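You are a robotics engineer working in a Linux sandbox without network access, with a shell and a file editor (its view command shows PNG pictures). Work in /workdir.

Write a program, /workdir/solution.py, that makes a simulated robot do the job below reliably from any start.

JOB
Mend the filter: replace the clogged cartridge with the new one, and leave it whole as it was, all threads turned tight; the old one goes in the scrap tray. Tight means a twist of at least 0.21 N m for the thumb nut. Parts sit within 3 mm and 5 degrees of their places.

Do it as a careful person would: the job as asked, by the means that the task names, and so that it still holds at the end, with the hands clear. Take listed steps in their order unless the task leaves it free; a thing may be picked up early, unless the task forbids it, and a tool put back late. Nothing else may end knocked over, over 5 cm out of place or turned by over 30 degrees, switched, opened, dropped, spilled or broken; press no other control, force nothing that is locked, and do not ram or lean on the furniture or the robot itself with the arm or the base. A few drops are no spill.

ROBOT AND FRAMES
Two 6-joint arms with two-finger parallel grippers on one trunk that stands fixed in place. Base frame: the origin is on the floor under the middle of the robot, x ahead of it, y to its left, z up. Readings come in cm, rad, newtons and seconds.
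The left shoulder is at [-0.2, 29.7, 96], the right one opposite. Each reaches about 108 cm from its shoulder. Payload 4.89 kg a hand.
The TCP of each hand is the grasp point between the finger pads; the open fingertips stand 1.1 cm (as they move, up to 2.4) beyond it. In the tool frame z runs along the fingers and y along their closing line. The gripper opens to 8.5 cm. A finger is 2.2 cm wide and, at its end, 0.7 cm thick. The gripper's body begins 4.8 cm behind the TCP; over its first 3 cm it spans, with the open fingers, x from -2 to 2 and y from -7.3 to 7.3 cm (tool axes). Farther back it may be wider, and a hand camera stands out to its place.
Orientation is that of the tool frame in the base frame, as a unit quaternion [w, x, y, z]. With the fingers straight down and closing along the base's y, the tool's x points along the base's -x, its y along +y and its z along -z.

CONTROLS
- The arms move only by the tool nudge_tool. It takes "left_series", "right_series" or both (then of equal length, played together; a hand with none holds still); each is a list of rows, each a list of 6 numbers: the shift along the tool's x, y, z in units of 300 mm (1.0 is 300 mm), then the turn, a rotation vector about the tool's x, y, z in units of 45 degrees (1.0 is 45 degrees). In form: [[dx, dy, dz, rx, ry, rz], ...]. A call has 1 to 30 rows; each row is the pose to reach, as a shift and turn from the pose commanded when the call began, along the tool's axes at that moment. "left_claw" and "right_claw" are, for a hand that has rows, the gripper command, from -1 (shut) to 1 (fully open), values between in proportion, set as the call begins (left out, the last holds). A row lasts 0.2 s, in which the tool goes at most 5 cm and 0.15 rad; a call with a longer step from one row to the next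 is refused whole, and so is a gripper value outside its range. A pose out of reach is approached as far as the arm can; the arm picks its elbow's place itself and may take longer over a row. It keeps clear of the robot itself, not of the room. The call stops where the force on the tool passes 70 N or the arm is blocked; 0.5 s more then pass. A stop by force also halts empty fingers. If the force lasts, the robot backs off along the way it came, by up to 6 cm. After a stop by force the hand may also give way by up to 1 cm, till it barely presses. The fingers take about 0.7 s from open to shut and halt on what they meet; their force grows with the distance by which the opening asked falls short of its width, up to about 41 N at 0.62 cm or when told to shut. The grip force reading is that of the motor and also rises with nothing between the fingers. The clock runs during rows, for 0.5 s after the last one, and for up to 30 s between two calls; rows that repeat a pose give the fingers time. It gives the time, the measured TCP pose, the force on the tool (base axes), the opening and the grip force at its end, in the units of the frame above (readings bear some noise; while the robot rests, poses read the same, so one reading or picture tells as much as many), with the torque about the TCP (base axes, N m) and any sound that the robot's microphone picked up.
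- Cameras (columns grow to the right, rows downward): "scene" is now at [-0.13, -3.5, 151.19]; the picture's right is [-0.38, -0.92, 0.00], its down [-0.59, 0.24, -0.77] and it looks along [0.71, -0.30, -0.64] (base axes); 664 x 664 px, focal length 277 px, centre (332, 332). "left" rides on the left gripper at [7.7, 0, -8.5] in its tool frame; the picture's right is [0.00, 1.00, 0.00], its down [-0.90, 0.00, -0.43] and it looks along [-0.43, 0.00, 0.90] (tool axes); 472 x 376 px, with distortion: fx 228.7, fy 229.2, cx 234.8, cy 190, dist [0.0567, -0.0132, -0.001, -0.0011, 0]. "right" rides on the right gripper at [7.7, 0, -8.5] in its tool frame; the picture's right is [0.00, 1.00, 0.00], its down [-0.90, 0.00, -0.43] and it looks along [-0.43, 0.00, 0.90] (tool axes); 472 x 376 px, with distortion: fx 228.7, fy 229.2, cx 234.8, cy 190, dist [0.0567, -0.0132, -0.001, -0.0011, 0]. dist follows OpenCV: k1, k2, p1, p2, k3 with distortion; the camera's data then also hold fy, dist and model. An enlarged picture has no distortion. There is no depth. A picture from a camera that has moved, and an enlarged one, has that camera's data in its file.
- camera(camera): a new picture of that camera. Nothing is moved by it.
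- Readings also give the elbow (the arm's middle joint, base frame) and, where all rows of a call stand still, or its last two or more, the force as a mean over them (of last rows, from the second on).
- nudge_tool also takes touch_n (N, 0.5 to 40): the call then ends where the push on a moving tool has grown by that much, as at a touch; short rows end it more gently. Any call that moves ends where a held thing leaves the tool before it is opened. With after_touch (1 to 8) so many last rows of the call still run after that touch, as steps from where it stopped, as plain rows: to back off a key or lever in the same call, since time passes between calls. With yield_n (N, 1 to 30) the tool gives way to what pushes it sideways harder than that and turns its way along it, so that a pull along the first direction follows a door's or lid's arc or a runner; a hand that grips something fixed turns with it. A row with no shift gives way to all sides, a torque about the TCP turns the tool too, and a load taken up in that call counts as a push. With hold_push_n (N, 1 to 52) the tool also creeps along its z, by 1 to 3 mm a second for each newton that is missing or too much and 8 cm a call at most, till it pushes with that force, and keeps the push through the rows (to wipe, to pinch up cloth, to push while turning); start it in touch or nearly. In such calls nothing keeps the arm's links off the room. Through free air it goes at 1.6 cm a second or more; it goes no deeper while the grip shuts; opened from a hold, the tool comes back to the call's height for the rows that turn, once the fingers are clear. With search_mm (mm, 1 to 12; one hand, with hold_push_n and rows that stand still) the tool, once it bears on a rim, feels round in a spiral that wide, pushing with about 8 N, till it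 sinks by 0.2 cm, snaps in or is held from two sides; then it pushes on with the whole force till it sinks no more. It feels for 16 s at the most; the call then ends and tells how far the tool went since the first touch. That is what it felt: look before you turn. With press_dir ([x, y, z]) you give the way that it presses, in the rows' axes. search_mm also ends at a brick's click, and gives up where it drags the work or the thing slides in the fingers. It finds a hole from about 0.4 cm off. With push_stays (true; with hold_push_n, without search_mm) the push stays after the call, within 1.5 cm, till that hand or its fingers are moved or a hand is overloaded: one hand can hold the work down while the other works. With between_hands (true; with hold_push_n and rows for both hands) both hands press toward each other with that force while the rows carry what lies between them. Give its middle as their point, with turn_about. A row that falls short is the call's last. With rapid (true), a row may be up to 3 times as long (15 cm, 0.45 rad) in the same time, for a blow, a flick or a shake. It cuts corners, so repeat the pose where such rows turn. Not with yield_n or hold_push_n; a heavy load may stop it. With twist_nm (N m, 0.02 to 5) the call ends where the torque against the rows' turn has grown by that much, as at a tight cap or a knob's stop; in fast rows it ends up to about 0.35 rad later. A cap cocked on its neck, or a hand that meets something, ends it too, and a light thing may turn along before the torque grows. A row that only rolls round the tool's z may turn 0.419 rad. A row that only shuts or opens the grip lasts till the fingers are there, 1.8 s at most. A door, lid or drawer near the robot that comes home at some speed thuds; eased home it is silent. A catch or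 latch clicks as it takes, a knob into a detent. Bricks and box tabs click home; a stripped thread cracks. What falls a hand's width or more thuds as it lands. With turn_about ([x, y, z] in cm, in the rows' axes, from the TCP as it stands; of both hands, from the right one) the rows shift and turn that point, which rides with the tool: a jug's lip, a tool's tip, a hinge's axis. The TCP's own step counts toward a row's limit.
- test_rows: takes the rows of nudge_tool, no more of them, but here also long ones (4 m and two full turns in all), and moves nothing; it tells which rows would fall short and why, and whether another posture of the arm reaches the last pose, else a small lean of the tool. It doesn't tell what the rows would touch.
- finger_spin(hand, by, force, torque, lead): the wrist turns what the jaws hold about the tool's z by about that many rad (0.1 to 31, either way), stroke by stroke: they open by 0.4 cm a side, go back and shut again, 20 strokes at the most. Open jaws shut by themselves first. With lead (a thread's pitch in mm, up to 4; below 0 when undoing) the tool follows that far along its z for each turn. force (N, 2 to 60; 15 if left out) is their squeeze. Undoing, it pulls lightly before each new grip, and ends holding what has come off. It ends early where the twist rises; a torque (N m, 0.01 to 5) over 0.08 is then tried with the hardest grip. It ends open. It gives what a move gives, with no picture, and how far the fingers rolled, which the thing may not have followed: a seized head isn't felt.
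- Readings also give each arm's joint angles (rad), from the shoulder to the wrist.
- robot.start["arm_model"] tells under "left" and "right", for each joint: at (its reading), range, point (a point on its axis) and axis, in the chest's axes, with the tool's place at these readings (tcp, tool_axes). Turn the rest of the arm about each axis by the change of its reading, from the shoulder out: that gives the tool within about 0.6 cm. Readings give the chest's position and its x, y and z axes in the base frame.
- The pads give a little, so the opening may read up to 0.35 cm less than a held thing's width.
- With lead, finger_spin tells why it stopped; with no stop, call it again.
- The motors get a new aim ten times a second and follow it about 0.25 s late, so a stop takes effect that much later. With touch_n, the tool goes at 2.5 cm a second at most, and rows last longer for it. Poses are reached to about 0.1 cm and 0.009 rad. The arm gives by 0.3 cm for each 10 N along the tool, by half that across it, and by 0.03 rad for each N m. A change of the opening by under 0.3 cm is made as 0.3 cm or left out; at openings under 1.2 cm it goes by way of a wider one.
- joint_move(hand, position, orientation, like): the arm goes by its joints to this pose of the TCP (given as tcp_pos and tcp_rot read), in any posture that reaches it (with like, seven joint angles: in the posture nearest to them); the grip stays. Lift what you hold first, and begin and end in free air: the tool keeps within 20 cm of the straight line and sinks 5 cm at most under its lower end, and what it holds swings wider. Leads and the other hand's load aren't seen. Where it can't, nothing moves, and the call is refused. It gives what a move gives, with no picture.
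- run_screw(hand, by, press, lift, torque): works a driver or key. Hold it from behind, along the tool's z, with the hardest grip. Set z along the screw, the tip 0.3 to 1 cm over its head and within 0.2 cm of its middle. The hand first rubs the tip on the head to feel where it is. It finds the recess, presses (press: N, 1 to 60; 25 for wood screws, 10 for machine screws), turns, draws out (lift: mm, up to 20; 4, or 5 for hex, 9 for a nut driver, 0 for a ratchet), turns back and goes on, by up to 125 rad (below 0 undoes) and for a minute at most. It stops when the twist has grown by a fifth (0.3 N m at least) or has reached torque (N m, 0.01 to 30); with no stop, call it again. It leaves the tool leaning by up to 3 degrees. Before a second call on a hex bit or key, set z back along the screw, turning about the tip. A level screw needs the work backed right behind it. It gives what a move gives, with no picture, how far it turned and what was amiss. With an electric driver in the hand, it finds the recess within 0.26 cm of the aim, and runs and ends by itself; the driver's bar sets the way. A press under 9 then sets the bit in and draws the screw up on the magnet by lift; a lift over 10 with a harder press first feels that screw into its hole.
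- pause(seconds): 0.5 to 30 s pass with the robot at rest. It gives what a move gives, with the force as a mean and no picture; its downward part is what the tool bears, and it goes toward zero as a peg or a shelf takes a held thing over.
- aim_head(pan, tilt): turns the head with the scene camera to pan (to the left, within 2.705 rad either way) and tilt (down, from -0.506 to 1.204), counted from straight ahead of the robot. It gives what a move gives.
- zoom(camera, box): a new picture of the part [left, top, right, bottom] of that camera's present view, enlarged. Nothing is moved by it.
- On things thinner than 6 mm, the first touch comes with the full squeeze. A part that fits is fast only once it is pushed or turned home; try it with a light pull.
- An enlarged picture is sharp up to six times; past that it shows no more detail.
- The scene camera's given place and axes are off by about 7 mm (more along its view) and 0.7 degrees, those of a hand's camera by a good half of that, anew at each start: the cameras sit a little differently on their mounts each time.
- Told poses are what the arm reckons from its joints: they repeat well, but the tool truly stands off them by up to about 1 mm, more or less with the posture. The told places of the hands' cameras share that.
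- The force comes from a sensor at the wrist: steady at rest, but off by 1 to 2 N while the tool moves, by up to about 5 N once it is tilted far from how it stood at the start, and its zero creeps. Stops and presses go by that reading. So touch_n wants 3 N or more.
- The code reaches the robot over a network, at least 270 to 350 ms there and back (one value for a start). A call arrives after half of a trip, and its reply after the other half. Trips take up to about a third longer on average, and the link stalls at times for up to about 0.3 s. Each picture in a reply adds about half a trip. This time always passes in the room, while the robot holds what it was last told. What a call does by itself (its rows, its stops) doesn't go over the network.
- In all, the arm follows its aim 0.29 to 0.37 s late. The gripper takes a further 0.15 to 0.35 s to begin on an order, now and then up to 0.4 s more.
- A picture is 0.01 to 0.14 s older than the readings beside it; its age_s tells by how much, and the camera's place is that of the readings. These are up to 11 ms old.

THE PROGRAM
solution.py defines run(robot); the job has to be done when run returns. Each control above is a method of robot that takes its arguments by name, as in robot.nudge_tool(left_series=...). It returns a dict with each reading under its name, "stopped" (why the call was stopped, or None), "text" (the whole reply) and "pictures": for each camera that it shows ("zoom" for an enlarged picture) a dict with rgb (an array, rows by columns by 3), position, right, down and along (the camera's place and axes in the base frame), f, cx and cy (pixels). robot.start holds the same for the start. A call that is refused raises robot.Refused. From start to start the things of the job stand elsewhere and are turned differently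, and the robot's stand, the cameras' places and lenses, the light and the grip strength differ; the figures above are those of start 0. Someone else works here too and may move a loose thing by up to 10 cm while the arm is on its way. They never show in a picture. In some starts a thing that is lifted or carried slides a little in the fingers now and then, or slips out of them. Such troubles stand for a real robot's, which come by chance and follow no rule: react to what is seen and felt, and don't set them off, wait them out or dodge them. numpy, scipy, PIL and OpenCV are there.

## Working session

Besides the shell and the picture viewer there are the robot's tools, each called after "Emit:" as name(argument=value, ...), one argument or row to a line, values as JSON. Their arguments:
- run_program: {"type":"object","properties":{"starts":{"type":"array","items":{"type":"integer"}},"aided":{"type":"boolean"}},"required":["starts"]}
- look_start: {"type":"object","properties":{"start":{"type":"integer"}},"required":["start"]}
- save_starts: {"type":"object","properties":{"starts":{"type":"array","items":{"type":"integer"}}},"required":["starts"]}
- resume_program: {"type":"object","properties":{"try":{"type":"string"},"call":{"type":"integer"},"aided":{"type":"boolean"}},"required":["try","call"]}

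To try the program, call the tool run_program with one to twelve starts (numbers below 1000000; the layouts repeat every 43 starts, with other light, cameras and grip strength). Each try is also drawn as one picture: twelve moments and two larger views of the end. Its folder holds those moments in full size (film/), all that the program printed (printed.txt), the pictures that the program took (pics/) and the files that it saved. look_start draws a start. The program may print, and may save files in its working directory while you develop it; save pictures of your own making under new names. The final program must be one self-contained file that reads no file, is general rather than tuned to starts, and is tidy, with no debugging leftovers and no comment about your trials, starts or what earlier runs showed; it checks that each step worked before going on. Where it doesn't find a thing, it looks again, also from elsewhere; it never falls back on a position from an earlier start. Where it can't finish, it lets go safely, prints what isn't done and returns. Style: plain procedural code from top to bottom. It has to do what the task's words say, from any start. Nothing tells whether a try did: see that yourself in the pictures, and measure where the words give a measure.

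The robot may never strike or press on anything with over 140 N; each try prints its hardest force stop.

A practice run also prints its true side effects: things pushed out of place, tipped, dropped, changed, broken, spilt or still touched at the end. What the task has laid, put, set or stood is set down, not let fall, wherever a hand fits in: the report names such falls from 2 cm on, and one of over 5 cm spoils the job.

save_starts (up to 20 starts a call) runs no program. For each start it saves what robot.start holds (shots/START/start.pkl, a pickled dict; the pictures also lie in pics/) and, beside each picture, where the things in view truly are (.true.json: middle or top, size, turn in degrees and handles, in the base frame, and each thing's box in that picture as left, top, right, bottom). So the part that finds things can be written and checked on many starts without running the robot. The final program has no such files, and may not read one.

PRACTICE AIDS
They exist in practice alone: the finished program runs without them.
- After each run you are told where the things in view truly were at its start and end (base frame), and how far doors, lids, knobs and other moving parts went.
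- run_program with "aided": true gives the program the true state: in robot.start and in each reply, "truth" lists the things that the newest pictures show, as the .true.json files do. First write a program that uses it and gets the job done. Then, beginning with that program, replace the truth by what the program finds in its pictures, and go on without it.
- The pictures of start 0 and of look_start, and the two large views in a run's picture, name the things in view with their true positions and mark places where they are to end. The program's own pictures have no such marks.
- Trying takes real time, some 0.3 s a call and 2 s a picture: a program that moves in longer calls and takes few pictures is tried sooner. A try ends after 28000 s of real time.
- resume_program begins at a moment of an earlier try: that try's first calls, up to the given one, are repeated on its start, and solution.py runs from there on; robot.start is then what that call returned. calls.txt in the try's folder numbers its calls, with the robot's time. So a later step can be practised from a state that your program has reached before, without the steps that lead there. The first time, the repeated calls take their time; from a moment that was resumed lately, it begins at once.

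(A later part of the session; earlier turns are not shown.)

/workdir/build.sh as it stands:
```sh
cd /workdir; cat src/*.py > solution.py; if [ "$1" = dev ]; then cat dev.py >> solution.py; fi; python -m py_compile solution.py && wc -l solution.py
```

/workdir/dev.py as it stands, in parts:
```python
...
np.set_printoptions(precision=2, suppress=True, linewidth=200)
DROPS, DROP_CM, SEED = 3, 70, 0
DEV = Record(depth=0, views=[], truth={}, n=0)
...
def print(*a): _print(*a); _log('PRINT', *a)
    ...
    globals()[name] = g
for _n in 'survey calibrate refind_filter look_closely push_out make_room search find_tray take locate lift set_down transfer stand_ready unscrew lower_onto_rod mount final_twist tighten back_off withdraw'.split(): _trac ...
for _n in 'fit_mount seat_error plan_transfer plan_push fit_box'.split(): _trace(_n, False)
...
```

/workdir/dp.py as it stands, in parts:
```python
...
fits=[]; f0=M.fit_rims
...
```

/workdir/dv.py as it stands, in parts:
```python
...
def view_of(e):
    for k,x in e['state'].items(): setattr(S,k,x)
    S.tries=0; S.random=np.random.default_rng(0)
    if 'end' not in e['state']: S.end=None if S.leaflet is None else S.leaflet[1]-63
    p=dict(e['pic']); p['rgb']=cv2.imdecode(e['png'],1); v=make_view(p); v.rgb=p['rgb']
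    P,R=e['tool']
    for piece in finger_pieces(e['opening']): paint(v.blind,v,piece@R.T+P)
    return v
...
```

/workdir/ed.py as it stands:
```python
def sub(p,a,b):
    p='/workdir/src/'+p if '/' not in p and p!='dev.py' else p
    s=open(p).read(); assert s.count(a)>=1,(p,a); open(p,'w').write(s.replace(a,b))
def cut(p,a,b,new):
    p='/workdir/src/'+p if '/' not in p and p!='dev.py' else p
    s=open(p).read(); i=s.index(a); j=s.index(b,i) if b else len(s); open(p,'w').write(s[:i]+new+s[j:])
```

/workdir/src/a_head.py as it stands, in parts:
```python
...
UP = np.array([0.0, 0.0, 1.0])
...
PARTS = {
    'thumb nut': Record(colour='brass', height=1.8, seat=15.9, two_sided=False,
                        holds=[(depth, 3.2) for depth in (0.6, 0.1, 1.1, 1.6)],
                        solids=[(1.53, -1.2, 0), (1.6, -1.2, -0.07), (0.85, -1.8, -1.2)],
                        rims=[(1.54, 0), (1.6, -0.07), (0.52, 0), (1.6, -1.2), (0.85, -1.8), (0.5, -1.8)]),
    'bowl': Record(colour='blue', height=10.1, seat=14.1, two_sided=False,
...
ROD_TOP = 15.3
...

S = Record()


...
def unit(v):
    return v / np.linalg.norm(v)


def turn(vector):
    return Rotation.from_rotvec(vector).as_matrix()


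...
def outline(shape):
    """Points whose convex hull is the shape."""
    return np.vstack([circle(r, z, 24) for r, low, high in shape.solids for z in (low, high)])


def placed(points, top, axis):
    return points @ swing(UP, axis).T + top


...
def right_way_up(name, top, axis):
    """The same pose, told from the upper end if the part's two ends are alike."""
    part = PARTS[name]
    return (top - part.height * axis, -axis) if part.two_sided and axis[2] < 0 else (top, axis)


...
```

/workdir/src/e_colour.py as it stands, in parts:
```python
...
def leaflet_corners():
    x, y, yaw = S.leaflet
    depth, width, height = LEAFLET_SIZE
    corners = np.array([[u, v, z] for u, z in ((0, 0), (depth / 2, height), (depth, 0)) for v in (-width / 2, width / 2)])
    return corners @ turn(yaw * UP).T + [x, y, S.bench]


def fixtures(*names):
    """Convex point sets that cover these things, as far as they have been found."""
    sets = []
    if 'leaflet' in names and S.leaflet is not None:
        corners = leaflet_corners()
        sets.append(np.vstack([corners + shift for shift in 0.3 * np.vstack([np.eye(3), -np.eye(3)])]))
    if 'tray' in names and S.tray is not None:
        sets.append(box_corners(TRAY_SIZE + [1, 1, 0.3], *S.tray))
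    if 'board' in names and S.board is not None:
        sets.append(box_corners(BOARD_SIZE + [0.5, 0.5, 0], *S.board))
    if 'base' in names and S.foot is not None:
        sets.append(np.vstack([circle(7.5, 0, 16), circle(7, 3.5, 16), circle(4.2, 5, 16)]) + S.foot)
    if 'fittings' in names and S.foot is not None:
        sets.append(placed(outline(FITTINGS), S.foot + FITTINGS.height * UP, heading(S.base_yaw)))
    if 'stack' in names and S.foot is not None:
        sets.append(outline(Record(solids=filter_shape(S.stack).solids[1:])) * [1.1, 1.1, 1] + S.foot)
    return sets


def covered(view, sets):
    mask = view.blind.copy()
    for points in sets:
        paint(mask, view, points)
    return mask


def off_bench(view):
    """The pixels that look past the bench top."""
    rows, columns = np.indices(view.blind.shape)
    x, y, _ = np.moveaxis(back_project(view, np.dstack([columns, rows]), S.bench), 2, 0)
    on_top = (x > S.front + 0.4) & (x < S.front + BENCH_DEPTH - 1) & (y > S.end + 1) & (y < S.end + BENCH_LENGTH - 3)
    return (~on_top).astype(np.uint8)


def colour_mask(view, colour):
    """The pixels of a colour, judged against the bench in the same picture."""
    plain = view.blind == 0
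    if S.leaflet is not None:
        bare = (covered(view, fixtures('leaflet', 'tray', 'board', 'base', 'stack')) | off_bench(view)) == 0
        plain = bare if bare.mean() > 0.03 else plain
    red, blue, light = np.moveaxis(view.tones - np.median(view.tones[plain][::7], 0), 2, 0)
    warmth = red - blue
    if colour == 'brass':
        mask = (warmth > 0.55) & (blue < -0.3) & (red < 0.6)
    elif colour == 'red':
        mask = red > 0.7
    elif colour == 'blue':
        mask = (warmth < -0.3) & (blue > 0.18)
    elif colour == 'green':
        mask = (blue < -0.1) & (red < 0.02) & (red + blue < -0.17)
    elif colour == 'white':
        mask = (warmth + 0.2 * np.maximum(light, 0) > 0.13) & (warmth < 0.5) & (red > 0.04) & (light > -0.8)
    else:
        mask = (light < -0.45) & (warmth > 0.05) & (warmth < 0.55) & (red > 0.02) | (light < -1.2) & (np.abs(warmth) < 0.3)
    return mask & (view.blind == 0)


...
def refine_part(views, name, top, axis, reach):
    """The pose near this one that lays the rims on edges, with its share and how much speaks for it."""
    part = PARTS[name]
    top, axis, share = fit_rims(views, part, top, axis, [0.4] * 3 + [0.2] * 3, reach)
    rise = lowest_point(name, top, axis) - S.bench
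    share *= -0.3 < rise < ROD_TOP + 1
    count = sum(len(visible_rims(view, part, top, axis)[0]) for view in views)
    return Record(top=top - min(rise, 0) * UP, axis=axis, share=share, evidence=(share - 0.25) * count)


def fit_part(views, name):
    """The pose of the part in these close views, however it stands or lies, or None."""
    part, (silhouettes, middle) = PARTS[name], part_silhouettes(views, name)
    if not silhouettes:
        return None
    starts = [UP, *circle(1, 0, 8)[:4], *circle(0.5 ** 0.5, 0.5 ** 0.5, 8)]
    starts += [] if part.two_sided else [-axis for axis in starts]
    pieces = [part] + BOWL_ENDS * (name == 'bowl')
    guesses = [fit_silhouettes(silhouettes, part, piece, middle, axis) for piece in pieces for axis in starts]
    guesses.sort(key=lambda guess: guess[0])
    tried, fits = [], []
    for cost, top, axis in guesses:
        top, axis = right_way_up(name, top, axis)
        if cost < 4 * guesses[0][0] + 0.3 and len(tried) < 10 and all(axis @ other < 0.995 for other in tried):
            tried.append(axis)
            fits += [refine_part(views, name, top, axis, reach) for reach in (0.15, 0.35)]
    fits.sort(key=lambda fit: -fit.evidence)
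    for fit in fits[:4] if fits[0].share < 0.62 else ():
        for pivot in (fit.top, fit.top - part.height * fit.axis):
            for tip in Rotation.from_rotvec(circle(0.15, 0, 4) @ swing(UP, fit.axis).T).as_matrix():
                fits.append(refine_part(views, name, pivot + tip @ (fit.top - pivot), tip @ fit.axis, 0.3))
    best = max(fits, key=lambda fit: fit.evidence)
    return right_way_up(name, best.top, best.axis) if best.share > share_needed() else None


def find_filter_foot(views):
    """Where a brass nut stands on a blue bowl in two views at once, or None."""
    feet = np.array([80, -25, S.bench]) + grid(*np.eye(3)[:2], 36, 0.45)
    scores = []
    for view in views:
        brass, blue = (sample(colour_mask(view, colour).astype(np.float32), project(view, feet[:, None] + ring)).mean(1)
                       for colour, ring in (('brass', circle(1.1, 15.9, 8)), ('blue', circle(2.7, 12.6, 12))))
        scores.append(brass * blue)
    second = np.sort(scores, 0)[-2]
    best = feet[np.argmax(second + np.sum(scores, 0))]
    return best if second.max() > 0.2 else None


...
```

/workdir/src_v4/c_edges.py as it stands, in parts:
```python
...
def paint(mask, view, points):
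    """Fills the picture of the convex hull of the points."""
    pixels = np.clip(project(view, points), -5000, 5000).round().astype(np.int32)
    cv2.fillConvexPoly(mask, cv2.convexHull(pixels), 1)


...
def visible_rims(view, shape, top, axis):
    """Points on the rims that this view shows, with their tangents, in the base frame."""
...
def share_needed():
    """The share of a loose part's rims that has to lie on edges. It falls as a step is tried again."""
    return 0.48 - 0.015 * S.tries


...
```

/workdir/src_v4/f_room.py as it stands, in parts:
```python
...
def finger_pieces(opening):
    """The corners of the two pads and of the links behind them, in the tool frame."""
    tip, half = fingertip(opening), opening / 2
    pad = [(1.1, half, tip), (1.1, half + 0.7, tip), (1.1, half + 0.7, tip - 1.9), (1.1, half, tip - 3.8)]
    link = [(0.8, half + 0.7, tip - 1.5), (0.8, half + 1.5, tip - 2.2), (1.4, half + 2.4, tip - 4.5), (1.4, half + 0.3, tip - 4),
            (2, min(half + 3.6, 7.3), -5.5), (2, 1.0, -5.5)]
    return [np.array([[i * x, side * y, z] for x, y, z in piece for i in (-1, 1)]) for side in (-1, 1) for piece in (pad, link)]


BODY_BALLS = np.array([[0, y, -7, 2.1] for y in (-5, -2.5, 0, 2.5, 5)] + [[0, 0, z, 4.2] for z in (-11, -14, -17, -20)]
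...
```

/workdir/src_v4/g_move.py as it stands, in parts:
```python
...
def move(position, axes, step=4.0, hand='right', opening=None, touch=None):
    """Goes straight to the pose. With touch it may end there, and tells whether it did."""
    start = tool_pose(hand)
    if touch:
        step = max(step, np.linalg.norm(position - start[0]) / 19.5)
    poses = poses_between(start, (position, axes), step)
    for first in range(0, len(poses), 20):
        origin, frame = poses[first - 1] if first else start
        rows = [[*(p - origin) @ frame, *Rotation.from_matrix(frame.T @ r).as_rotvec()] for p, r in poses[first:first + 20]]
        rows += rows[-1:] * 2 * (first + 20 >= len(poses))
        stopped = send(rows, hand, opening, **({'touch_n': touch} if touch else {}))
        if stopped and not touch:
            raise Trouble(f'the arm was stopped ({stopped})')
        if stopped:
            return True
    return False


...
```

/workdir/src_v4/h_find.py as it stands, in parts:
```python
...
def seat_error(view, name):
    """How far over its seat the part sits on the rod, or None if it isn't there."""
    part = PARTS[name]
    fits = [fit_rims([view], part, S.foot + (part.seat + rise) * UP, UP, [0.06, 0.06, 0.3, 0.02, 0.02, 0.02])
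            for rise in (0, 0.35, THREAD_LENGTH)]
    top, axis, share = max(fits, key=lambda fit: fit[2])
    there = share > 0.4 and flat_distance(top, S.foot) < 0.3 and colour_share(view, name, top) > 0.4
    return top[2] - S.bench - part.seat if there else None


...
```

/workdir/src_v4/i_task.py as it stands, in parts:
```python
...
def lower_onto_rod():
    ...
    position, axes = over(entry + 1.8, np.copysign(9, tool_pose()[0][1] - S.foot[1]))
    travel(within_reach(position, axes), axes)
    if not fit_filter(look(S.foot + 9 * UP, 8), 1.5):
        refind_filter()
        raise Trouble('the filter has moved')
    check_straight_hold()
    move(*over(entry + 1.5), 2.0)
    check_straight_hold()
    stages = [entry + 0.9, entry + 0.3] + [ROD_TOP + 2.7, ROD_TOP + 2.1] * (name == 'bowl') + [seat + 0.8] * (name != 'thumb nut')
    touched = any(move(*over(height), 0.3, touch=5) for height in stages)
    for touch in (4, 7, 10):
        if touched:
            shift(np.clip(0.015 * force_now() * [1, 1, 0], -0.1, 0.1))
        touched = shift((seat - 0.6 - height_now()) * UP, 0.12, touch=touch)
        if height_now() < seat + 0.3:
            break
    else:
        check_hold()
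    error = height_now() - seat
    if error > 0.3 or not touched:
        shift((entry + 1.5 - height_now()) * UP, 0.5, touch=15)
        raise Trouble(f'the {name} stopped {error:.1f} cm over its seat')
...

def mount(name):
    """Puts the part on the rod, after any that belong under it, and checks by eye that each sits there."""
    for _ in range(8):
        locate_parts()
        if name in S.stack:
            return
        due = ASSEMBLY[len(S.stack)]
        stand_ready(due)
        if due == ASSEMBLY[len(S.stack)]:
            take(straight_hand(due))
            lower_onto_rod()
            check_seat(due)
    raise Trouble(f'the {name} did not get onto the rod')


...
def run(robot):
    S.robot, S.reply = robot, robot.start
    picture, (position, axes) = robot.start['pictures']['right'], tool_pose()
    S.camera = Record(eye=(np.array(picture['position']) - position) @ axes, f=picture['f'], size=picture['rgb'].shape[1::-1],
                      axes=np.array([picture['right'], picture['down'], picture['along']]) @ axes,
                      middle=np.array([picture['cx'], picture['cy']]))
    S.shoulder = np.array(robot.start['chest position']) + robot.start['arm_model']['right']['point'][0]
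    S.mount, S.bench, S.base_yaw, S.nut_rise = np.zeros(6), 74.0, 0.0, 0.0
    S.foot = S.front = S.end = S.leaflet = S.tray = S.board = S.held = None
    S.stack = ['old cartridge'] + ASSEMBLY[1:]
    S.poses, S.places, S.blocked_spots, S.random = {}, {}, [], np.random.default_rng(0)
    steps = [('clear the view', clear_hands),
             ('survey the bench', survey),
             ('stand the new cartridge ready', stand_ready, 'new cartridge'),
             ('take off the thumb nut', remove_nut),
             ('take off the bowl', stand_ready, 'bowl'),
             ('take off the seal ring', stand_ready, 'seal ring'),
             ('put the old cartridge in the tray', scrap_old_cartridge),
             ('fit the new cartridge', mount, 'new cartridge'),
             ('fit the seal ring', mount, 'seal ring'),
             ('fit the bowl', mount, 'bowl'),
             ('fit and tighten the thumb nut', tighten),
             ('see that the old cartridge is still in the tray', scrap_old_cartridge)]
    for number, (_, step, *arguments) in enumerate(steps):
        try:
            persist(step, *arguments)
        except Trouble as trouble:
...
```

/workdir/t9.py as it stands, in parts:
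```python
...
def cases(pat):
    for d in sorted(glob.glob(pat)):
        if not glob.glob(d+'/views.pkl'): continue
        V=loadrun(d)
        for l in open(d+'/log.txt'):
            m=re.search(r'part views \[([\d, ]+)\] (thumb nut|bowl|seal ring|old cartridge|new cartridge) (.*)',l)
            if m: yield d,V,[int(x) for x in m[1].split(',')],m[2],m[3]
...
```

View /workdir/v/a.png

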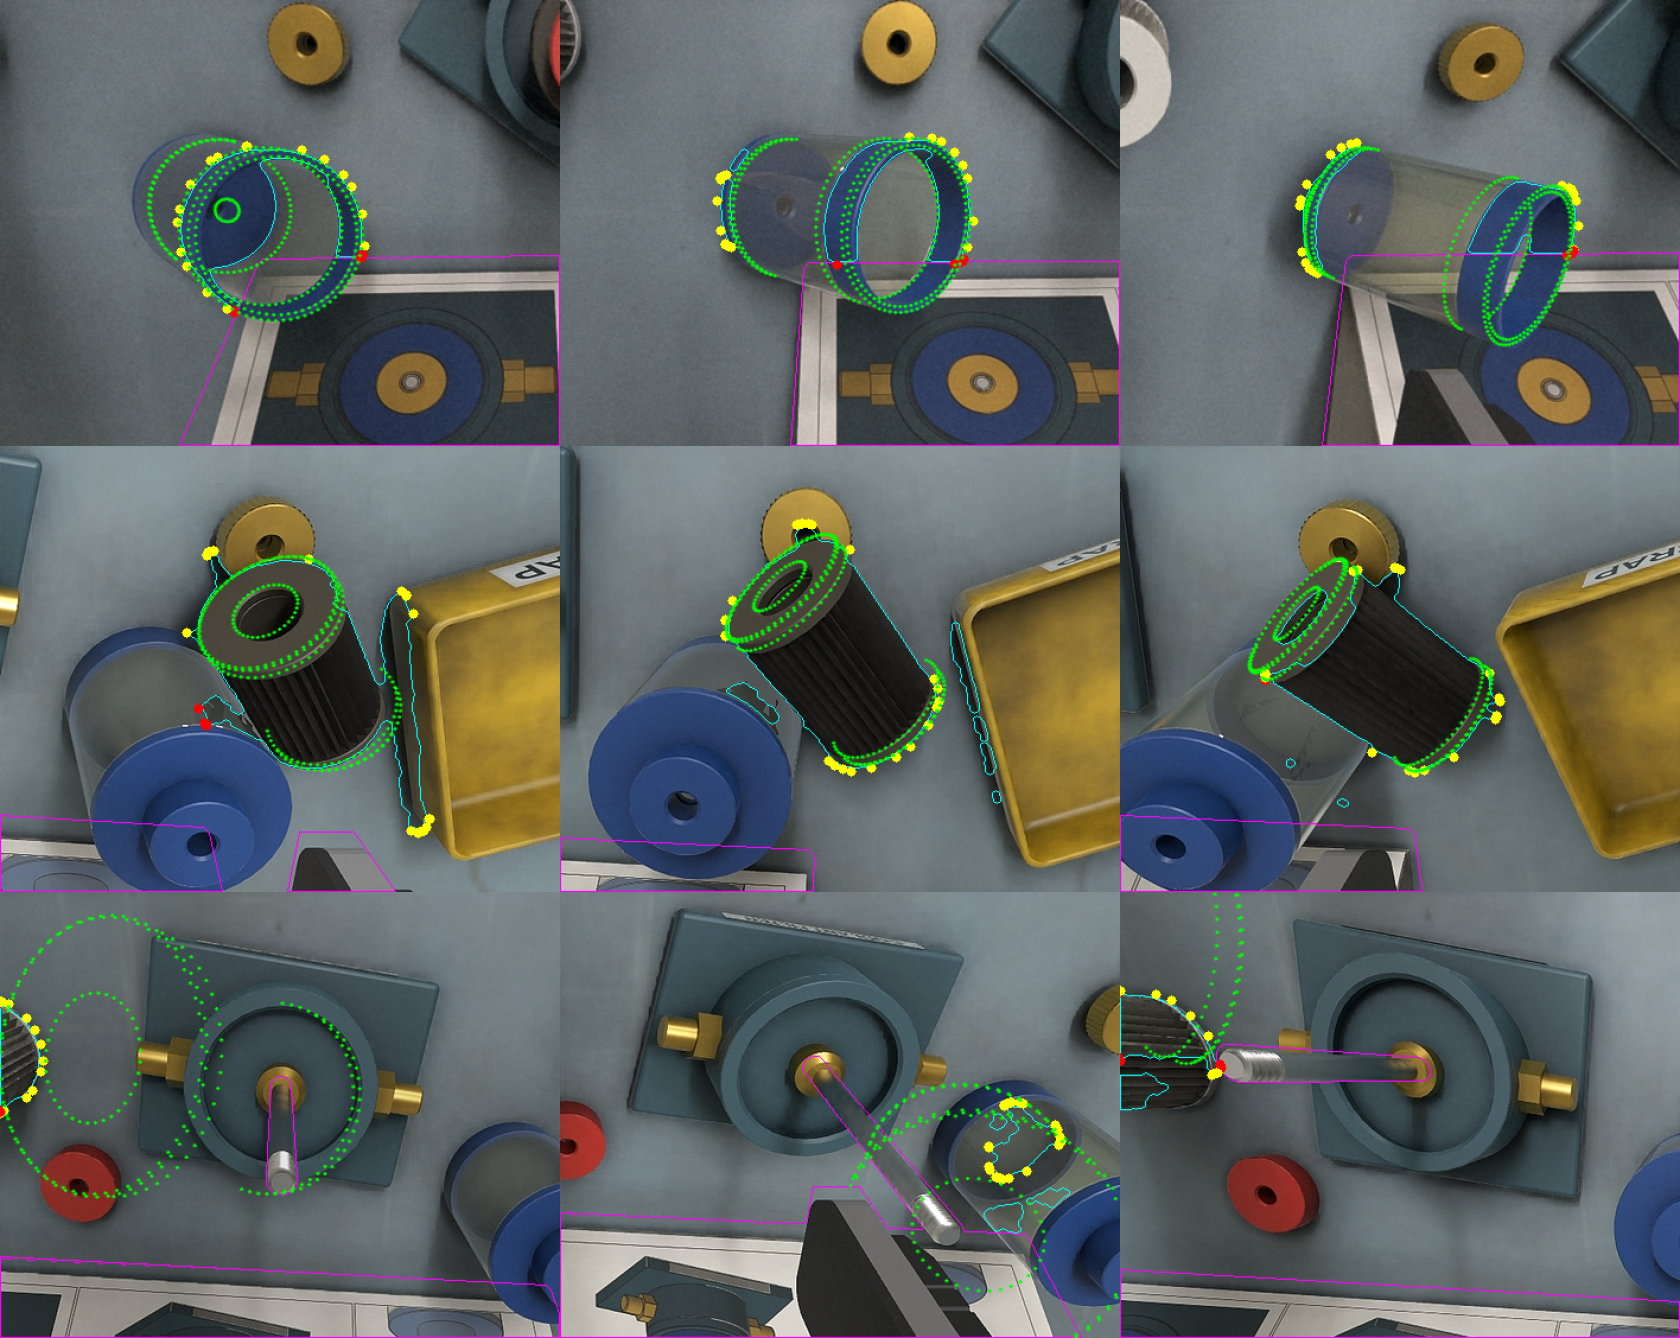

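```bash
cd /workdir && cat > e1.py <<'EOF'
from ed import *
cut('src/e_colour.py','    fits.sort(key=lambda fit: -fit.evidence)\n','def find_filter_foot(','''    fits.sort(key=lambda fit: -fit.evidence)
    for _ in range(70):
        if fits[0].share > 0.62:
            break
        fit, tip = fits[S.random.integers(len(fits[:4]))], turn(S.random.normal(0, 0.11, 3))
        pivot = fit.top - S.random.choice([0, part.height]) * fit.axis
        top = pivot + tip @ (fit.top - pivot) + S.random.normal(0, 0.3) * fit.axis
        fits.append(refine_part(views, name, top, tip @ fit.axis, 0.25))
        fits.sort(key=lambda fit: -fit.evidence)
    return right_way_up(name, fits[0].top, fits[0].axis) if fits[0].share > share_needed() else None


''')
EOF
python e1.py && sh build.sh && (timeout 280 python t9.py 'runs/030_start13[45]' 2>&1 | cut -c1-170 | tail -40 & timeout 280 python t9.py 'runs/030_start14*' 2>&1 | cut -c1-170 | tail -40; wait)
```

```text
1688 solution.py
030_start140 [49, 50, 51] old cartridge [ 79.34 -43.55  77.34] tilt 1 share 0.73 err 33.47 -68 ([80.6, -10.1, 77.3], 111) 2.3s
030_start140 [66, 67, 68] old cartridge  ([82.3, 2.1, 77.7], 180) 0.1s
030_start140 [81, 82, 83] new cartridge  ([76.8, -40.4, 77.3], 180) 7.5s
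030_start141 [24, 25, 26] bowl [ 72.07 -32.19  77.29] tilt 90 share 0.55 err 0.22 -0 ([72.0, -32.1, 77.1], 90) 2.4s
030_start141 [41, 42, 43] seal ring  ([77.4, 11.1, 74.7], 0) 0.1s
29
030_start134 [28, 29, 30] bowl  ([89.5, -31.1, 78.9], 139) 11.6s
030_start134 [34, 35, 36] bowl  ([89.5, -31.1, 78.9], 139) 12.2s
030_start134 [37, 38, 39] bowl  ([89.5, -31.1, 78.9], 139) 13.5s
21
```

```bash
cd /workdir && cat > t11.py <<'EOF'
from t9 import *
out={'old cartridge':[], 'new cartridge':[]}
for d,V,ns,name,rest in cases('runs/0[23]*'):
    if 'cartridge' not in name or rest.startswith('None'): continue
    m=re.findall(r'\[([-\d. e]+)\]',rest)
    c,a=[np.array(x.split(),float) for x in m[:2]]; a=unit(a); top=c+3.3*a
    vals=[]
    for k in ns:
        v=view_of(V[k]); mask=np.zeros_like(v.blind); paint(mask,v,placed(outline(PARTS[name]),top,a))
        bare=(covered(v, fixtures('leaflet','tray','board','base','stack'))|off_bench(v)|mask)==0
        if bare.mean()<0.03: bare=v.blind==0
        light=v.tones[...,2]; px=light[(mask==1)&(v.blind==0)]
        if len(px)>50: vals.append(np.percentile(px,[50,75,90])-np.median(light[bare]))
    out[name].append((np.median(vals,0),d[5:],a[2]))
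for n,l in out.items():
    A=np.array([x[0] for x in l]); print(n,len(A)); print(np.percentile(A,[0,5,50,95,100],axis=0).T)
    l.sort(key=lambda x:x[0][1]*(1 if n[0]=='n' else -1)); print([(x[1],x[0].round(2).tolist(),round(x[2],1)) for x in l[:4]])
EOF
timeout 570 python t11.py
```

```text
Traceback (most recent call last):
  File "/workdir/t11.py", line 3, in <module>
    for d,V,ns,name,rest in cases('runs/0[23]*'):
                            ~~~~~^^^^^^^^^^^^^^^
  File "/workdir/t9.py", line 7, in cases
    for l in open(d+'/log.txt'):
             ~~~~^^^^^^^^^^^^^^
FileNotFoundError: [Errno 2] No such file or directory: 'runs/021_start0/log.txt'
```

```bash
cd /workdir && sed -i "s#if not glob.glob(d+'/views.pkl'): continue#if not glob.glob(d+'/views.pkl') or not glob.glob(d+'/log.txt'): continue#" t9.py && timeout 570 python t11.py
```

```text
old cartridge 47
[[-1.36 -1.3  -0.89 -0.62 -0.6 ]
 [-0.89 -0.75 -0.59 -0.5  -0.5 ]
 [-0.67 -0.61 -0.56 -0.47 -0.42]]
[('029_start128', [-0.68, -0.5, -0.46], np.float64(1.0)), ('027_start107', [-0.85, -0.5, -0.47], np.float64(1.0)), ('027_start105', [-0.84, -0.5, -0.47], np.float64(1.0)), ('029_start127', [-0.61, -0.51, -0.49], np.float64(1.0))]
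new cartridge 72
[[-0.06  0.04  0.2   0.45  0.49]
 [ 0.16  0.19  0.45  0.52  0.58]
 [ 0.31  0.35  0.46  0.54  0.59]]
[('030_start137', [-0.06, 0.16, 0.34], np.float64(0.0)), ('028_start120', [-0.04, 0.16, 0.31], np.float64(0.0)), ('024_start8', [0.0, 0.17, 0.33], np.float64(0.0)), ('027_start109', [0.05, 0.18, 0.35], np.float64(0.0))]
```

```bash
cd /workdir && cat > e1.py <<'EOF'
from ed import *
cut('src/e_colour.py','def colour_mask(','    warmth = red - blue','''def relative_tones(view):
    """The picture's tones, judged against the bench in the same picture."""
    plain = view.blind == 0
    if S.leaflet is not None:
        bare = (covered(view, fixtures('leaflet', 'tray', 'board', 'base', 'stack')) | off_bench(view)) == 0
        plain = bare if bare.mean() > 0.03 else plain
    return view.tones - np.median(view.tones[plain][::7], 0)


def is_pale(views, points):
    """Whether the thing with this outline is as pale as the new cartridge, and not as dark as the old one."""
    light = np.concatenate([relative_tones(view)[covered(view, [points]) > view.blind, 2] for view in views])
    return np.mean(light > -0.17) > 0.25


def colour_mask(view, colour):
    red, blue, light = np.moveaxis(relative_tones(view), 2, 0)
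''')
sub('src/e_colour.py','''    return right_way_up(name, fits[0].top, fits[0].axis) if fits[0].share > share_needed() else None
''','''    top, axis = right_way_up(name, fits[0].top, fits[0].axis)
    if fits[0].share < share_needed():
        return None
    if 'cartridge' in name and is_pale(views, placed(outline(part), top, axis)) != (part.colour == 'white'):
        return None
    return top, axis
''')
EOF
python e1.py && sh build.sh && python dp.py runs/030_start140 "old cartridge" 49 50 51 | tail -1; python dp.py runs/030_start134 bowl 28 29 30 > /tmp/o.txt; head -21 /tmp/o.txt | awk 'NR%2==1' | cut -c1-150; sort -k1 /tmp/o.txt | grep from | sed 's/.*->//' | awk '{print $(NF-3), $0}' | sort -rn | head -5
```

```text
1703 solution.py
None
{'filter bowl': ([89.5, -31.1, 78.9], 139)}
  from [ 89.72 -30.08  79.11] [-0.15  0.53  0.84] -> [ 89.9  -29.92  79.03] [-0.19  0.44  0.88] 0.32 976 rise -0.98
  from [ 89.9  -30.87  78.12] [ 0.15 -0.55 -0.83] -> [ 89.74 -31.01  78.36] [ 0.09 -0.59 -0.8 ] 0.45 899 rise -0.65
  from [ 90.05 -30.6   77.89] [-0.08 -0.91 -0.41] -> [ 89.88 -30.69  78.02] [-0.12 -0.91 -0.4 ] 0.31 809 rise -0.36
  from [ 90.2  -30.44  77.51] [-0.1  -0.96 -0.27] -> [ 89.97 -30.59  77.74] [-0.13 -0.96 -0.24] 0.30 909 rise -0.22
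  from [ 86.79 -29.58  84.21] [-0.59 -0.11  0.8 ] -> [ 86.83 -29.4   84.39] [-0.57 -0.15  0.8 ] 0.15 1009 rise 4.37
  from [ 86.34 -29.67  83.91] [-0.67 -0.13  0.73] -> [ 86.17 -29.62  84.12] [-0.66 -0.16  0.73] 0.15 950 rise 4.20
  from [ 88.13 -29.43  84.87] [-0.28 -0.08  0.96] -> [ 88.29 -29.49  84.59] [-0.27 -0.04  0.96] 0.16 938 rise 4.82
  from [ 88.76 -28.55  84.98] [-0.14  0.1   0.98] -> [ 88.94 -28.37  84.9 ] [-0.16  0.08  0.98] 0.20 923 rise 5.30
  from [ 92.31 -28.43  78.6 ] [ 0.78  0.16 -0.6 ] -> [ 92.35 -28.55  78.44] [ 0.77  0.13 -0.63] 0.23 820 rise -0.30
  from [ 87.57 -29.4   84.34] [ 0.45  0.09 -0.89] -> [ 87.48 -29.39  84.62] [ 0.43  0.09 -0.9 ] 0.17 823 rise 5.36
0.45  [ 89.74 -31.01  78.36] [ 0.09 -0.59 -0.8 ] 0.45 899 rise -0.65
0.42  [ 89.77 -31.    78.31] [ 0.11 -0.58 -0.81] 0.42 896 rise -0.72
0.32  [ 90.23 -30.94  78.25] [-0.22 -0.89 -0.4 ] 0.32 809 rise -0.15
0.32  [ 90.11 -30.94  78.61] [-0.18 -0.86 -0.47] 0.32 802 rise 0.07
0.32  [ 90.03 -30.69  77.81] [-0.16 -0.97 -0.2 ] 0.32 852 rise -0.07
```

```bash
cd /workdir && cat > e1.py <<'EOF'
from ed import *
cut('src/e_colour.py','    share *= -0.3 < rise','def fit_part(','''    count = sum(len(visible_rims(view, part, top, axis)[0]) for view in views)
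    return Record(top=top - min(rise, 0) * UP, axis=axis, share=share * (-0.3 < rise < ROD_TOP + 1),
                  evidence=(share - 0.25 + 0.1 * min(rise + 0.3, 0)) * count)


''')
EOF
python e1.py && sh build.sh && (timeout 570 python t9.py 'runs/030_start13[457]' 2>&1 | cut -c1-170 | tail -40 & timeout 570 python t9.py 'runs/030_start14*' 2>&1 | cut -c1-170 | tail -40; wait)
```

```text
1703 solution.py
030_start140 [49, 50, 51] old cartridge  ([80.6, -10.1, 77.3], 111) 1.5s
030_start140 [66, 67, 68] old cartridge  ([82.3, 2.1, 77.7], 180) 0.1s
030_start140 [81, 82, 83] new cartridge  ([76.8, -40.4, 77.3], 180) 6.1s
030_start141 [24, 25, 26] bowl [ 72.07 -32.19  77.29] tilt 90 share 0.55 err 0.22 -0 ([72.0, -32.1, 77.1], 90) 2.5s
030_start141 [41, 42, 43] seal ring  ([77.4, 11.1, 74.7], 0) 0.1s
29
030_start134 [34, 35, 36] bowl  ([89.5, -31.1, 78.9], 139) 9.8s
28
```

```bash
cd /workdir && (timeout 570 python t9.py 'runs/02[34]_*' 2>&1 | cut -c1-170 | tail -30 & timeout 570 python t9.py 'runs/02[789]_*' 2>&1 | cut -c1-170 | tail -30; wait)
```

```text
024_start7 [31, 32] bowl  ([94.0, -14.2, 79.2], 149) 5.9s
024_start7 [33, 34] bowl  ([94.0, -14.2, 79.2], 149) 7.0s
024_start7 [40, 41] bowl  ([94.0, -14.2, 79.2], 149) 8.7s
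024_start8 [23, 24] thumb nut [ 78.44 -12.68  74.98] tilt 1 share 0.69 None 1.6s
024_start8 [26, 27] bowl [ 78.11 -26.38  85.84] tilt 17 share 0.71 None 1.2s
024_start8 [34, 35] bowl [ 74.55 -19.52  79.12] tilt 0 share 0.74 None 3.0s
024_start8 [44, 45] thumb nut [ 78.4  -12.63  74.98] tilt 1 share 0.71 None 1.1s
024_start8 [47, 48] bowl [ 74.44 -19.32  79.12] tilt 0 share 0.71 None 2.8s
024_start8 [50, 51] seal ring [79.49 -2.66 74.8 ] tilt 1 share 0.64 None 0.6s
024_start8 [53, 54] old cartridge  None 0.1s
024_start8 [55, 56] old cartridge  None 0.1s
024_start8 [58, 59] old cartridge  None 2.8s
024_start8 [60, 61] old cartridge  None 1.6s
024_start8 [62, 63] old cartridge [ 87.09 -10.45  76.46] tilt 90 share 0.74 None 0.7s
024_start8 [69, 70] old cartridge [78.3  16.92 76.84] tilt 90 share 0.78 None 0.5s
024_start8 [78, 79] thumb nut [ 78.5  -12.56  74.98] tilt 1 share 0.59 None 5.1s
024_start8 [80, 81] thumb nut [ 78.48 -12.57  74.98] tilt 1 share 0.64 None 1.6s
024_start8 [83, 84] bowl [ 74.44 -19.33  79.12] tilt 0 share 0.70 None 3.3s
024_start8 [86, 87] seal ring [ 77.58 -14.98  75.85] tilt 45 share 0.73 None 0.9s
024_start8 [88, 89] seal ring [ 77.58 -14.99  75.85] tilt 45 share 0.74 None 0.7s
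024_start8 [92, 93] seal ring [ 77.57 -14.97  75.85] tilt 45 share 0.78 None 1.1s
024_start8 [94, 95] seal ring [ 77.59 -14.99  75.85] tilt 45 share 0.66 None 0.9s
45
027_start100 [34, 35, 36] old cartridge [83.65  9.06 77.7 ] tilt 1 share 0.64 None 0.6s
027_start100 [39, 40, 41] new cartridge [ 82.86 -59.49  77.29] tilt 0 share 0.66 None 0.7s
027_start105 [12, 13, 14] new cartridge [ 75.76 -55.23  76.5 ] tilt 90 share 0.57 err 0.21 -0 ([75.8, -55.3, 76.3], 90) 7.1s
027_start105 [38, 39, 40] old cartridge  ([82.2, -3.4, 77.7], 0) 0.1s
027_start109 [82, 83, 84] thumb nut [ 84.48 -25.98  75.66] tilt 91 share 0.53 err 0.18 1 ([84.4, -26.0, 75.5], 90) 5.9s
028_start112 [34, 35, 36] old cartridge [79.78 15.48 77.7 ] tilt 0 share 0.73 None 0.4s
028_start114 [34, 35, 36] old cartridge [90.38 13.26 77.82] tilt 0 share 0.71 None 0.4s
029_start125 [33, 34, 35] old cartridge  ([87.8, 0.2, 77.7], 0) 0.1s
029_start126 [49, 50, 51] thumb nut [ 80.26 -31.68  75.59] tilt 90 share 0.57 err 0.11 0 ([80.2, -31.7, 75.5], 90) 1.3s
029_start129 [30, 31, 32] old cartridge  ([85.5, 4.7, 77.7], 0) 0.1s
029_start131 [33, 34, 35] old cartridge  None 0.1s
029_start131 [36, 37, 38] old cartridge [86.2   3.87 77.63] tilt 0 share 0.74 None 0.6s
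119
```

```bash
cd /workdir && grep -A12 '> locate old' runs/029_start125/log.txt | cut -c1-170 | head -14; python dv.py runs/029_start125 v/a.png 32 33 34 35 36 37
```

```text
 357.5  > locate old cartridge
 357.5   > find_tray
 359.9    = fit_box brass [87.89  0.15  1.73] 0.1s
 362.4   > search old cartridge (view32)
 362.4    > look_closely old cartridge [106.55  -5.88  76.47]
 369.9     part views [33, 34, 35] old cartridge None None [] true [87.8, 0.2, 77.7] tilt 0
 369.9    > look_closely old cartridge [88.69  0.52 76.47]
 377.7     part views [36, 37, 38] old cartridge [87.85  0.15 77.59] [-0.01  0.    1.  ] [0.69 0.68] true [87.8, 0.2, 77.7] tilt 0
 377.7    = look_closely ([87.83  0.15 80.89],[-0.01  0.    1.  ]) 0.8s
 377.7   = search ([87.83  0.15 80.89],[-0.01  0.    1.  ]) 1.2s
 377.7  > mount new cartridge
 377.7   > stand_ready new cartridge
 377.7   > take {grip={name=new cartridge top=[0.   0.   0.49] axis=[ 0.  0. -1.] width=4.80 cost=0.00} spin=-0.52 opening=7.00 cost=0.02}
```

View /workdir/v/a.png

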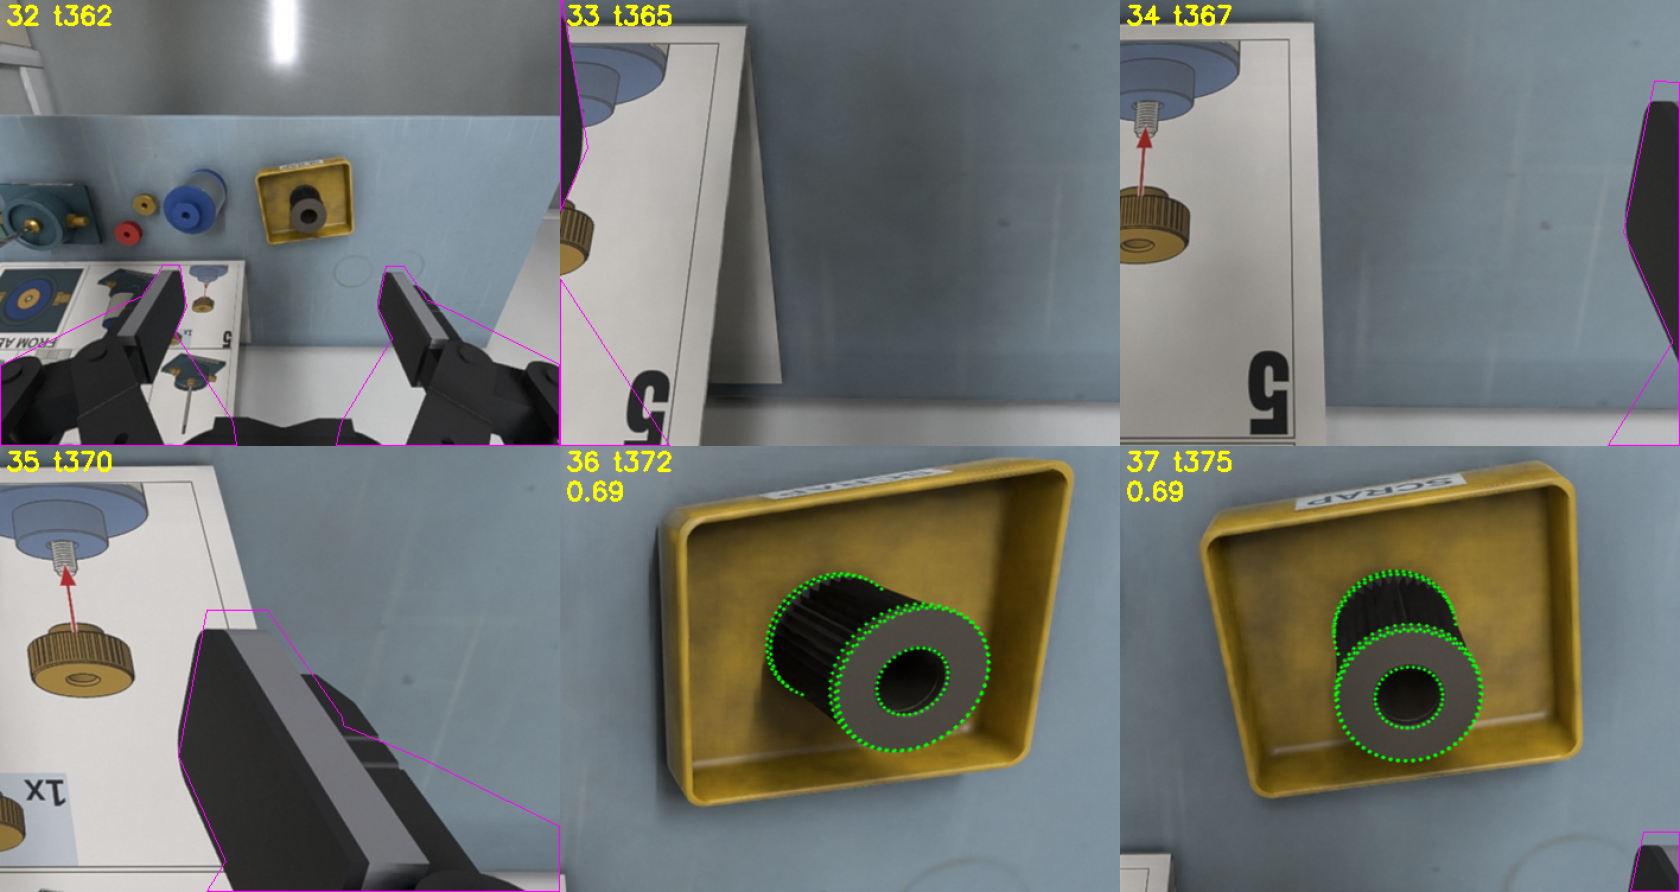

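```bash
cd /workdir && sed -i 's/^DROPS, DROP_CM, SEED = 3, 70, 0/DROPS, DROP_CM, SEED = 0, 70, 0/' dev.py && cat > lint.py <<'EOF'
import ast,re
src=open('solution.py').read(); tree=ast.parse(src)
for i,l in enumerate(src.split('\n'),1):
    if len(l)>120: print('long',i,len(l))
tops=[n.name for n in tree.body if isinstance(n,(ast.FunctionDef,ast.ClassDef))]+[t.id for n in tree.body if isinstance(n,ast.Assign) for tt in n.targets for t in ast.walk(tt) if isinstance(t,ast.Name)]
for t in tops:
    if len(re.findall(r'\b'+t+r'\b',src))<2: print('unused',t)
    if tops.count(t)>1: print('dup',t)
for f in tree.body:
    if isinstance(f,ast.FunctionDef):
        st={n.id for n in ast.walk(f) if isinstance(n,ast.Name) and isinstance(n.ctx,ast.Store)}|{a.arg for a in f.args.args}
        ld={n.id for n in ast.walk(f) if isinstance(n,ast.Name) and isinstance(n.ctx,ast.Load)}
        for v in st-ld-{'_'}: print('unused local',f.name,v)
        for v in st&set(tops): print('shadow',f.name,v)
import builtins
names={n.id for n in ast.walk(tree) if isinstance(n,ast.Name) and isinstance(n.ctx,ast.Load)}
allst={n.id for n in ast.walk(tree) if isinstance(n,ast.Name) and isinstance(n.ctx,ast.Store)}|{a.arg for a in ast.walk(tree) if isinstance(a,ast.arg)}|set(tops)|{n.name for n in ast.walk(tree) if isinstance(n,(ast.FunctionDef,ast.ExceptHandler))}
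print('undefined',names-allst-set(dir(builtins))-{'np','cv2','Record','least_squares','Rotation'})
print(sorted(set(re.findall(r'\bS\.(\w+)',src))))
EOF
sh build.sh && python lint.py
```

```text
1703 solution.py
long 353 122
long 420 123
long 673 129
long 675 128
long 1018 124
long 1544 130
long 1672 126
shadow correct_view mount
shadow fit_mount mount
shadow fixtures shift
unused local seat_error axis
undefined set()
['base_yaw', 'bench', 'blocked_spots', 'board', 'camera', 'end', 'foot', 'front', 'held', 'leaflet', 'mount', 'nut_rise', 'places', 'poses', 'random', 'reply', 'robot', 'shoulder', 'stack', 'tray', 'tries']
```

```bash
cd /workdir && cat > e1.py <<'EOF'
from ed import *
import re
s=open('src/i_task.py').read()
s=s.replace('def mount(name)','def install(name)').replace('    mount(name)\n','    install(name)\n').replace("', mount, '","', install, '")
open('src/i_task.py','w').write(s)
sub('dev.py','lower_onto_rod mount final','lower_onto_rod install final')
sub('e_colour.py','corners + shift for shift in','corners + margin for margin in')
sub('h_find.py',"    top, axis, share = max(fits, key=lambda fit: fit[2])\n    there","    top, _, share = max(fits, key=lambda fit: fit[2])\n    there")
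sub('e_colour.py',"""    corners = np.array([[u, v, z] for u, z in ((0, 0), (depth / 2, height), (depth, 0)) for v in (-width / 2, width / 2)])
""","""    profile = (0, 0), (depth / 2, height), (depth, 0)
    corners = np.array([[u, v, z] for u, z in profile for v in (-width / 2, width / 2)])
""")
sub('e_colour.py',"""        mask = (light < -0.45) & (warmth > 0.05) & (warmth < 0.55) & (red > 0.02) | (light < -1.2) & (np.abs(warmth) < 0.3)
""","""        brown = (light < -0.45) & (warmth > 0.05) & (warmth < 0.55) & (red > 0.02)
        mask = brown | (light < -1.2) & (np.abs(warmth) < 0.3)
""")
sub('f_room.py',"""    link = [(0.8, half + 0.7, tip - 1.5), (0.8, half + 1.5, tip - 2.2), (1.4, half + 2.4, tip - 4.5), (1.4, half + 0.3, tip - 4),
            (2, min(half + 3.6, 7.3), -5.5), (2, 1.0, -5.5)]
    return [np.array([[i * x, side * y, z] for x, y, z in piece for i in (-1, 1)]) for side in (-1, 1) for piece in (pad, link)]
""","""    link = [(0.8, half + 0.7, tip - 1.5), (0.8, half + 1.5, tip - 2.2), (1.4, half + 2.4, tip - 4.5),
            (1.4, half + 0.3, tip - 4), (2, min(half + 3.6, 7.3), -5.5), (2, 1.0, -5.5)]
    return [np.array([[i * x, side * y, z] for x, y, z in piece for i in (-1, 1)])
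            for side in (-1, 1) for piece in (pad, link)]
""")
sub('g_move.py',"""        rows = [[*(p - origin) @ frame, *Rotation.from_matrix(frame.T @ r).as_rotvec()] for p, r in poses[first:first + 20]]
""","""        rows = [[*(p - origin) @ frame, *Rotation.from_matrix(frame.T @ r).as_rotvec()]
                for p, r in poses[first:first + 20]]
""")
sub('i_task.py',"""    stages = [entry + 0.9, entry + 0.3] + [ROD_TOP + 2.7, ROD_TOP + 2.1] * (name == 'bowl') + [seat + 0.8] * (name != 'thumb nut')
""","""    stages = [entry + 0.9, entry + 0.3]
    if name == 'bowl':
        stages += [ROD_TOP + 2.7, ROD_TOP + 2.1]
    if name != 'thumb nut':
        stages.append(seat + 0.8)
""")
sub('i_task.py',"""    S.camera = Record(eye=(np.array(picture['position']) - position) @ axes, f=picture['f'], size=picture['rgb'].shape[1::-1],
                      axes=np.array([picture['right'], picture['down'], picture['along']]) @ axes,
                      middle=np.array([picture['cx'], picture['cy']]))
""","""    S.camera = Record(eye=(np.array(picture['position']) - position) @ axes,
                      axes=np.array([picture['right'], picture['down'], picture['along']]) @ axes,
                      f=picture['f'], middle=np.array([picture['cx'], picture['cy']]), size=picture['rgb'].shape[1::-1])
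""")
sub('a_head.py',"S = Record()\n","""# All that is known at the moment:
#   robot, reply     the robot and its last readings
#   camera, mount    the right hand's camera as told, and the measured error of its mount
#   shoulder         the right shoulder's place
#   bench            the bench's height; front is the x of its front edge and end the y of its right end
#   foot, base_yaw   where the filter stands and how it is turned
#   leaflet, tray, board    x, y and yaw of each
#   stack, nut_rise  the parts on the rod from the bottom up, and how far the nut stands over its seat
#   poses, places    the measured poses of loose parts, and where to begin looking for a part
#   held             how the held part lies in the tool frame
#   blocked_spots    spots on the bench where setting down has failed
#   tries, random    how often the present step has been tried, and a source of variety for its next try
S = Record()
""")
EOF
python e1.py; grep -n 'mount' t10.py | head; sh build.sh && python lint.py && cat mc.sh && timeout 500 sh mc.sh 1 4 2 2>&1 | tail -8
```

```text
91:        for st in [(M.stand_ready,'new cartridge'),(M.remove_nut,),(M.stand_ready,'bowl'),(M.stand_ready,'seal ring'),(M.scrap_old_cartridge,)]+[(M.mount,n) for n in ASSEMBLY]+[(M.scrap_old_cartridge,),(M.withdraw,)]: M.persist(*st)
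1723 solution.py
undefined set()
['base_yaw', 'bench', 'blocked_spots', 'board', 'camera', 'end', 'foot', 'front', 'held', 'leaflet', 'mount', 'nut_rise', 'places', 'poses', 'random', 'reply', 'robot', 'shoulder', 'stack', 'tray', 'tries']
# mc.sh first count drops : two workers, prints the odd cases
cd /workdir; (timeout 570 python t10.py $1 $2 $3 > /tmp/a.txt &  timeout 570 python t10.py $(($1+$2)) $2 $3 > /tmp/b.txt; wait)
cat /tmp/a.txt /tmp/b.txt | awk '{n++; d+=$7; f+=($3!="ok")}END{print n" runs, "d" drops, "f" failed"}'; cat /tmp/a.txt /tmp/b.txt | grep -E "TROUBLE|REACH|takes (1[6-9]|[2-9][0-9])" | cut -c1-200
  File "/workdir/t10.py", line 98, in <module>
    t=time.time(); s,ok=trial(seed,drops); odd=[l for l in LOG if l.startswith(('PUSH','REACH','FAIL')) or l.startswith('TROUBLE') and 'slipped' not in l]
                        ~~~~~^^^^^^^^^^^^
  File "/workdir/t10.py", line 91, in trial
    for st in [(M.stand_ready,'new cartridge'),(M.remove_nut,),(M.stand_ready,'bowl'),(M.stand_ready,'seal ring'),(M.scrap_old_cartridge,)]+[(M.mount,n) for n in ASSEMBLY]+[(M.scrap_old_cartridge,),(M.withdraw,)]: M.persist(*st)
                                                                                                                                              ^^^^^^^
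AttributeError: module 'M' has no attribute 'mount'
 runs,  drops,  failed
```

```bash
cd /workdir && sed -i 's/M\.mount,n/M.install,n/' t10.py && timeout 500 sh mc.sh 1 3 2 2>&1 | tail -8; grep -c DEV solution.py
```

```text
6 runs, 10 drops, 0 failed
0
```

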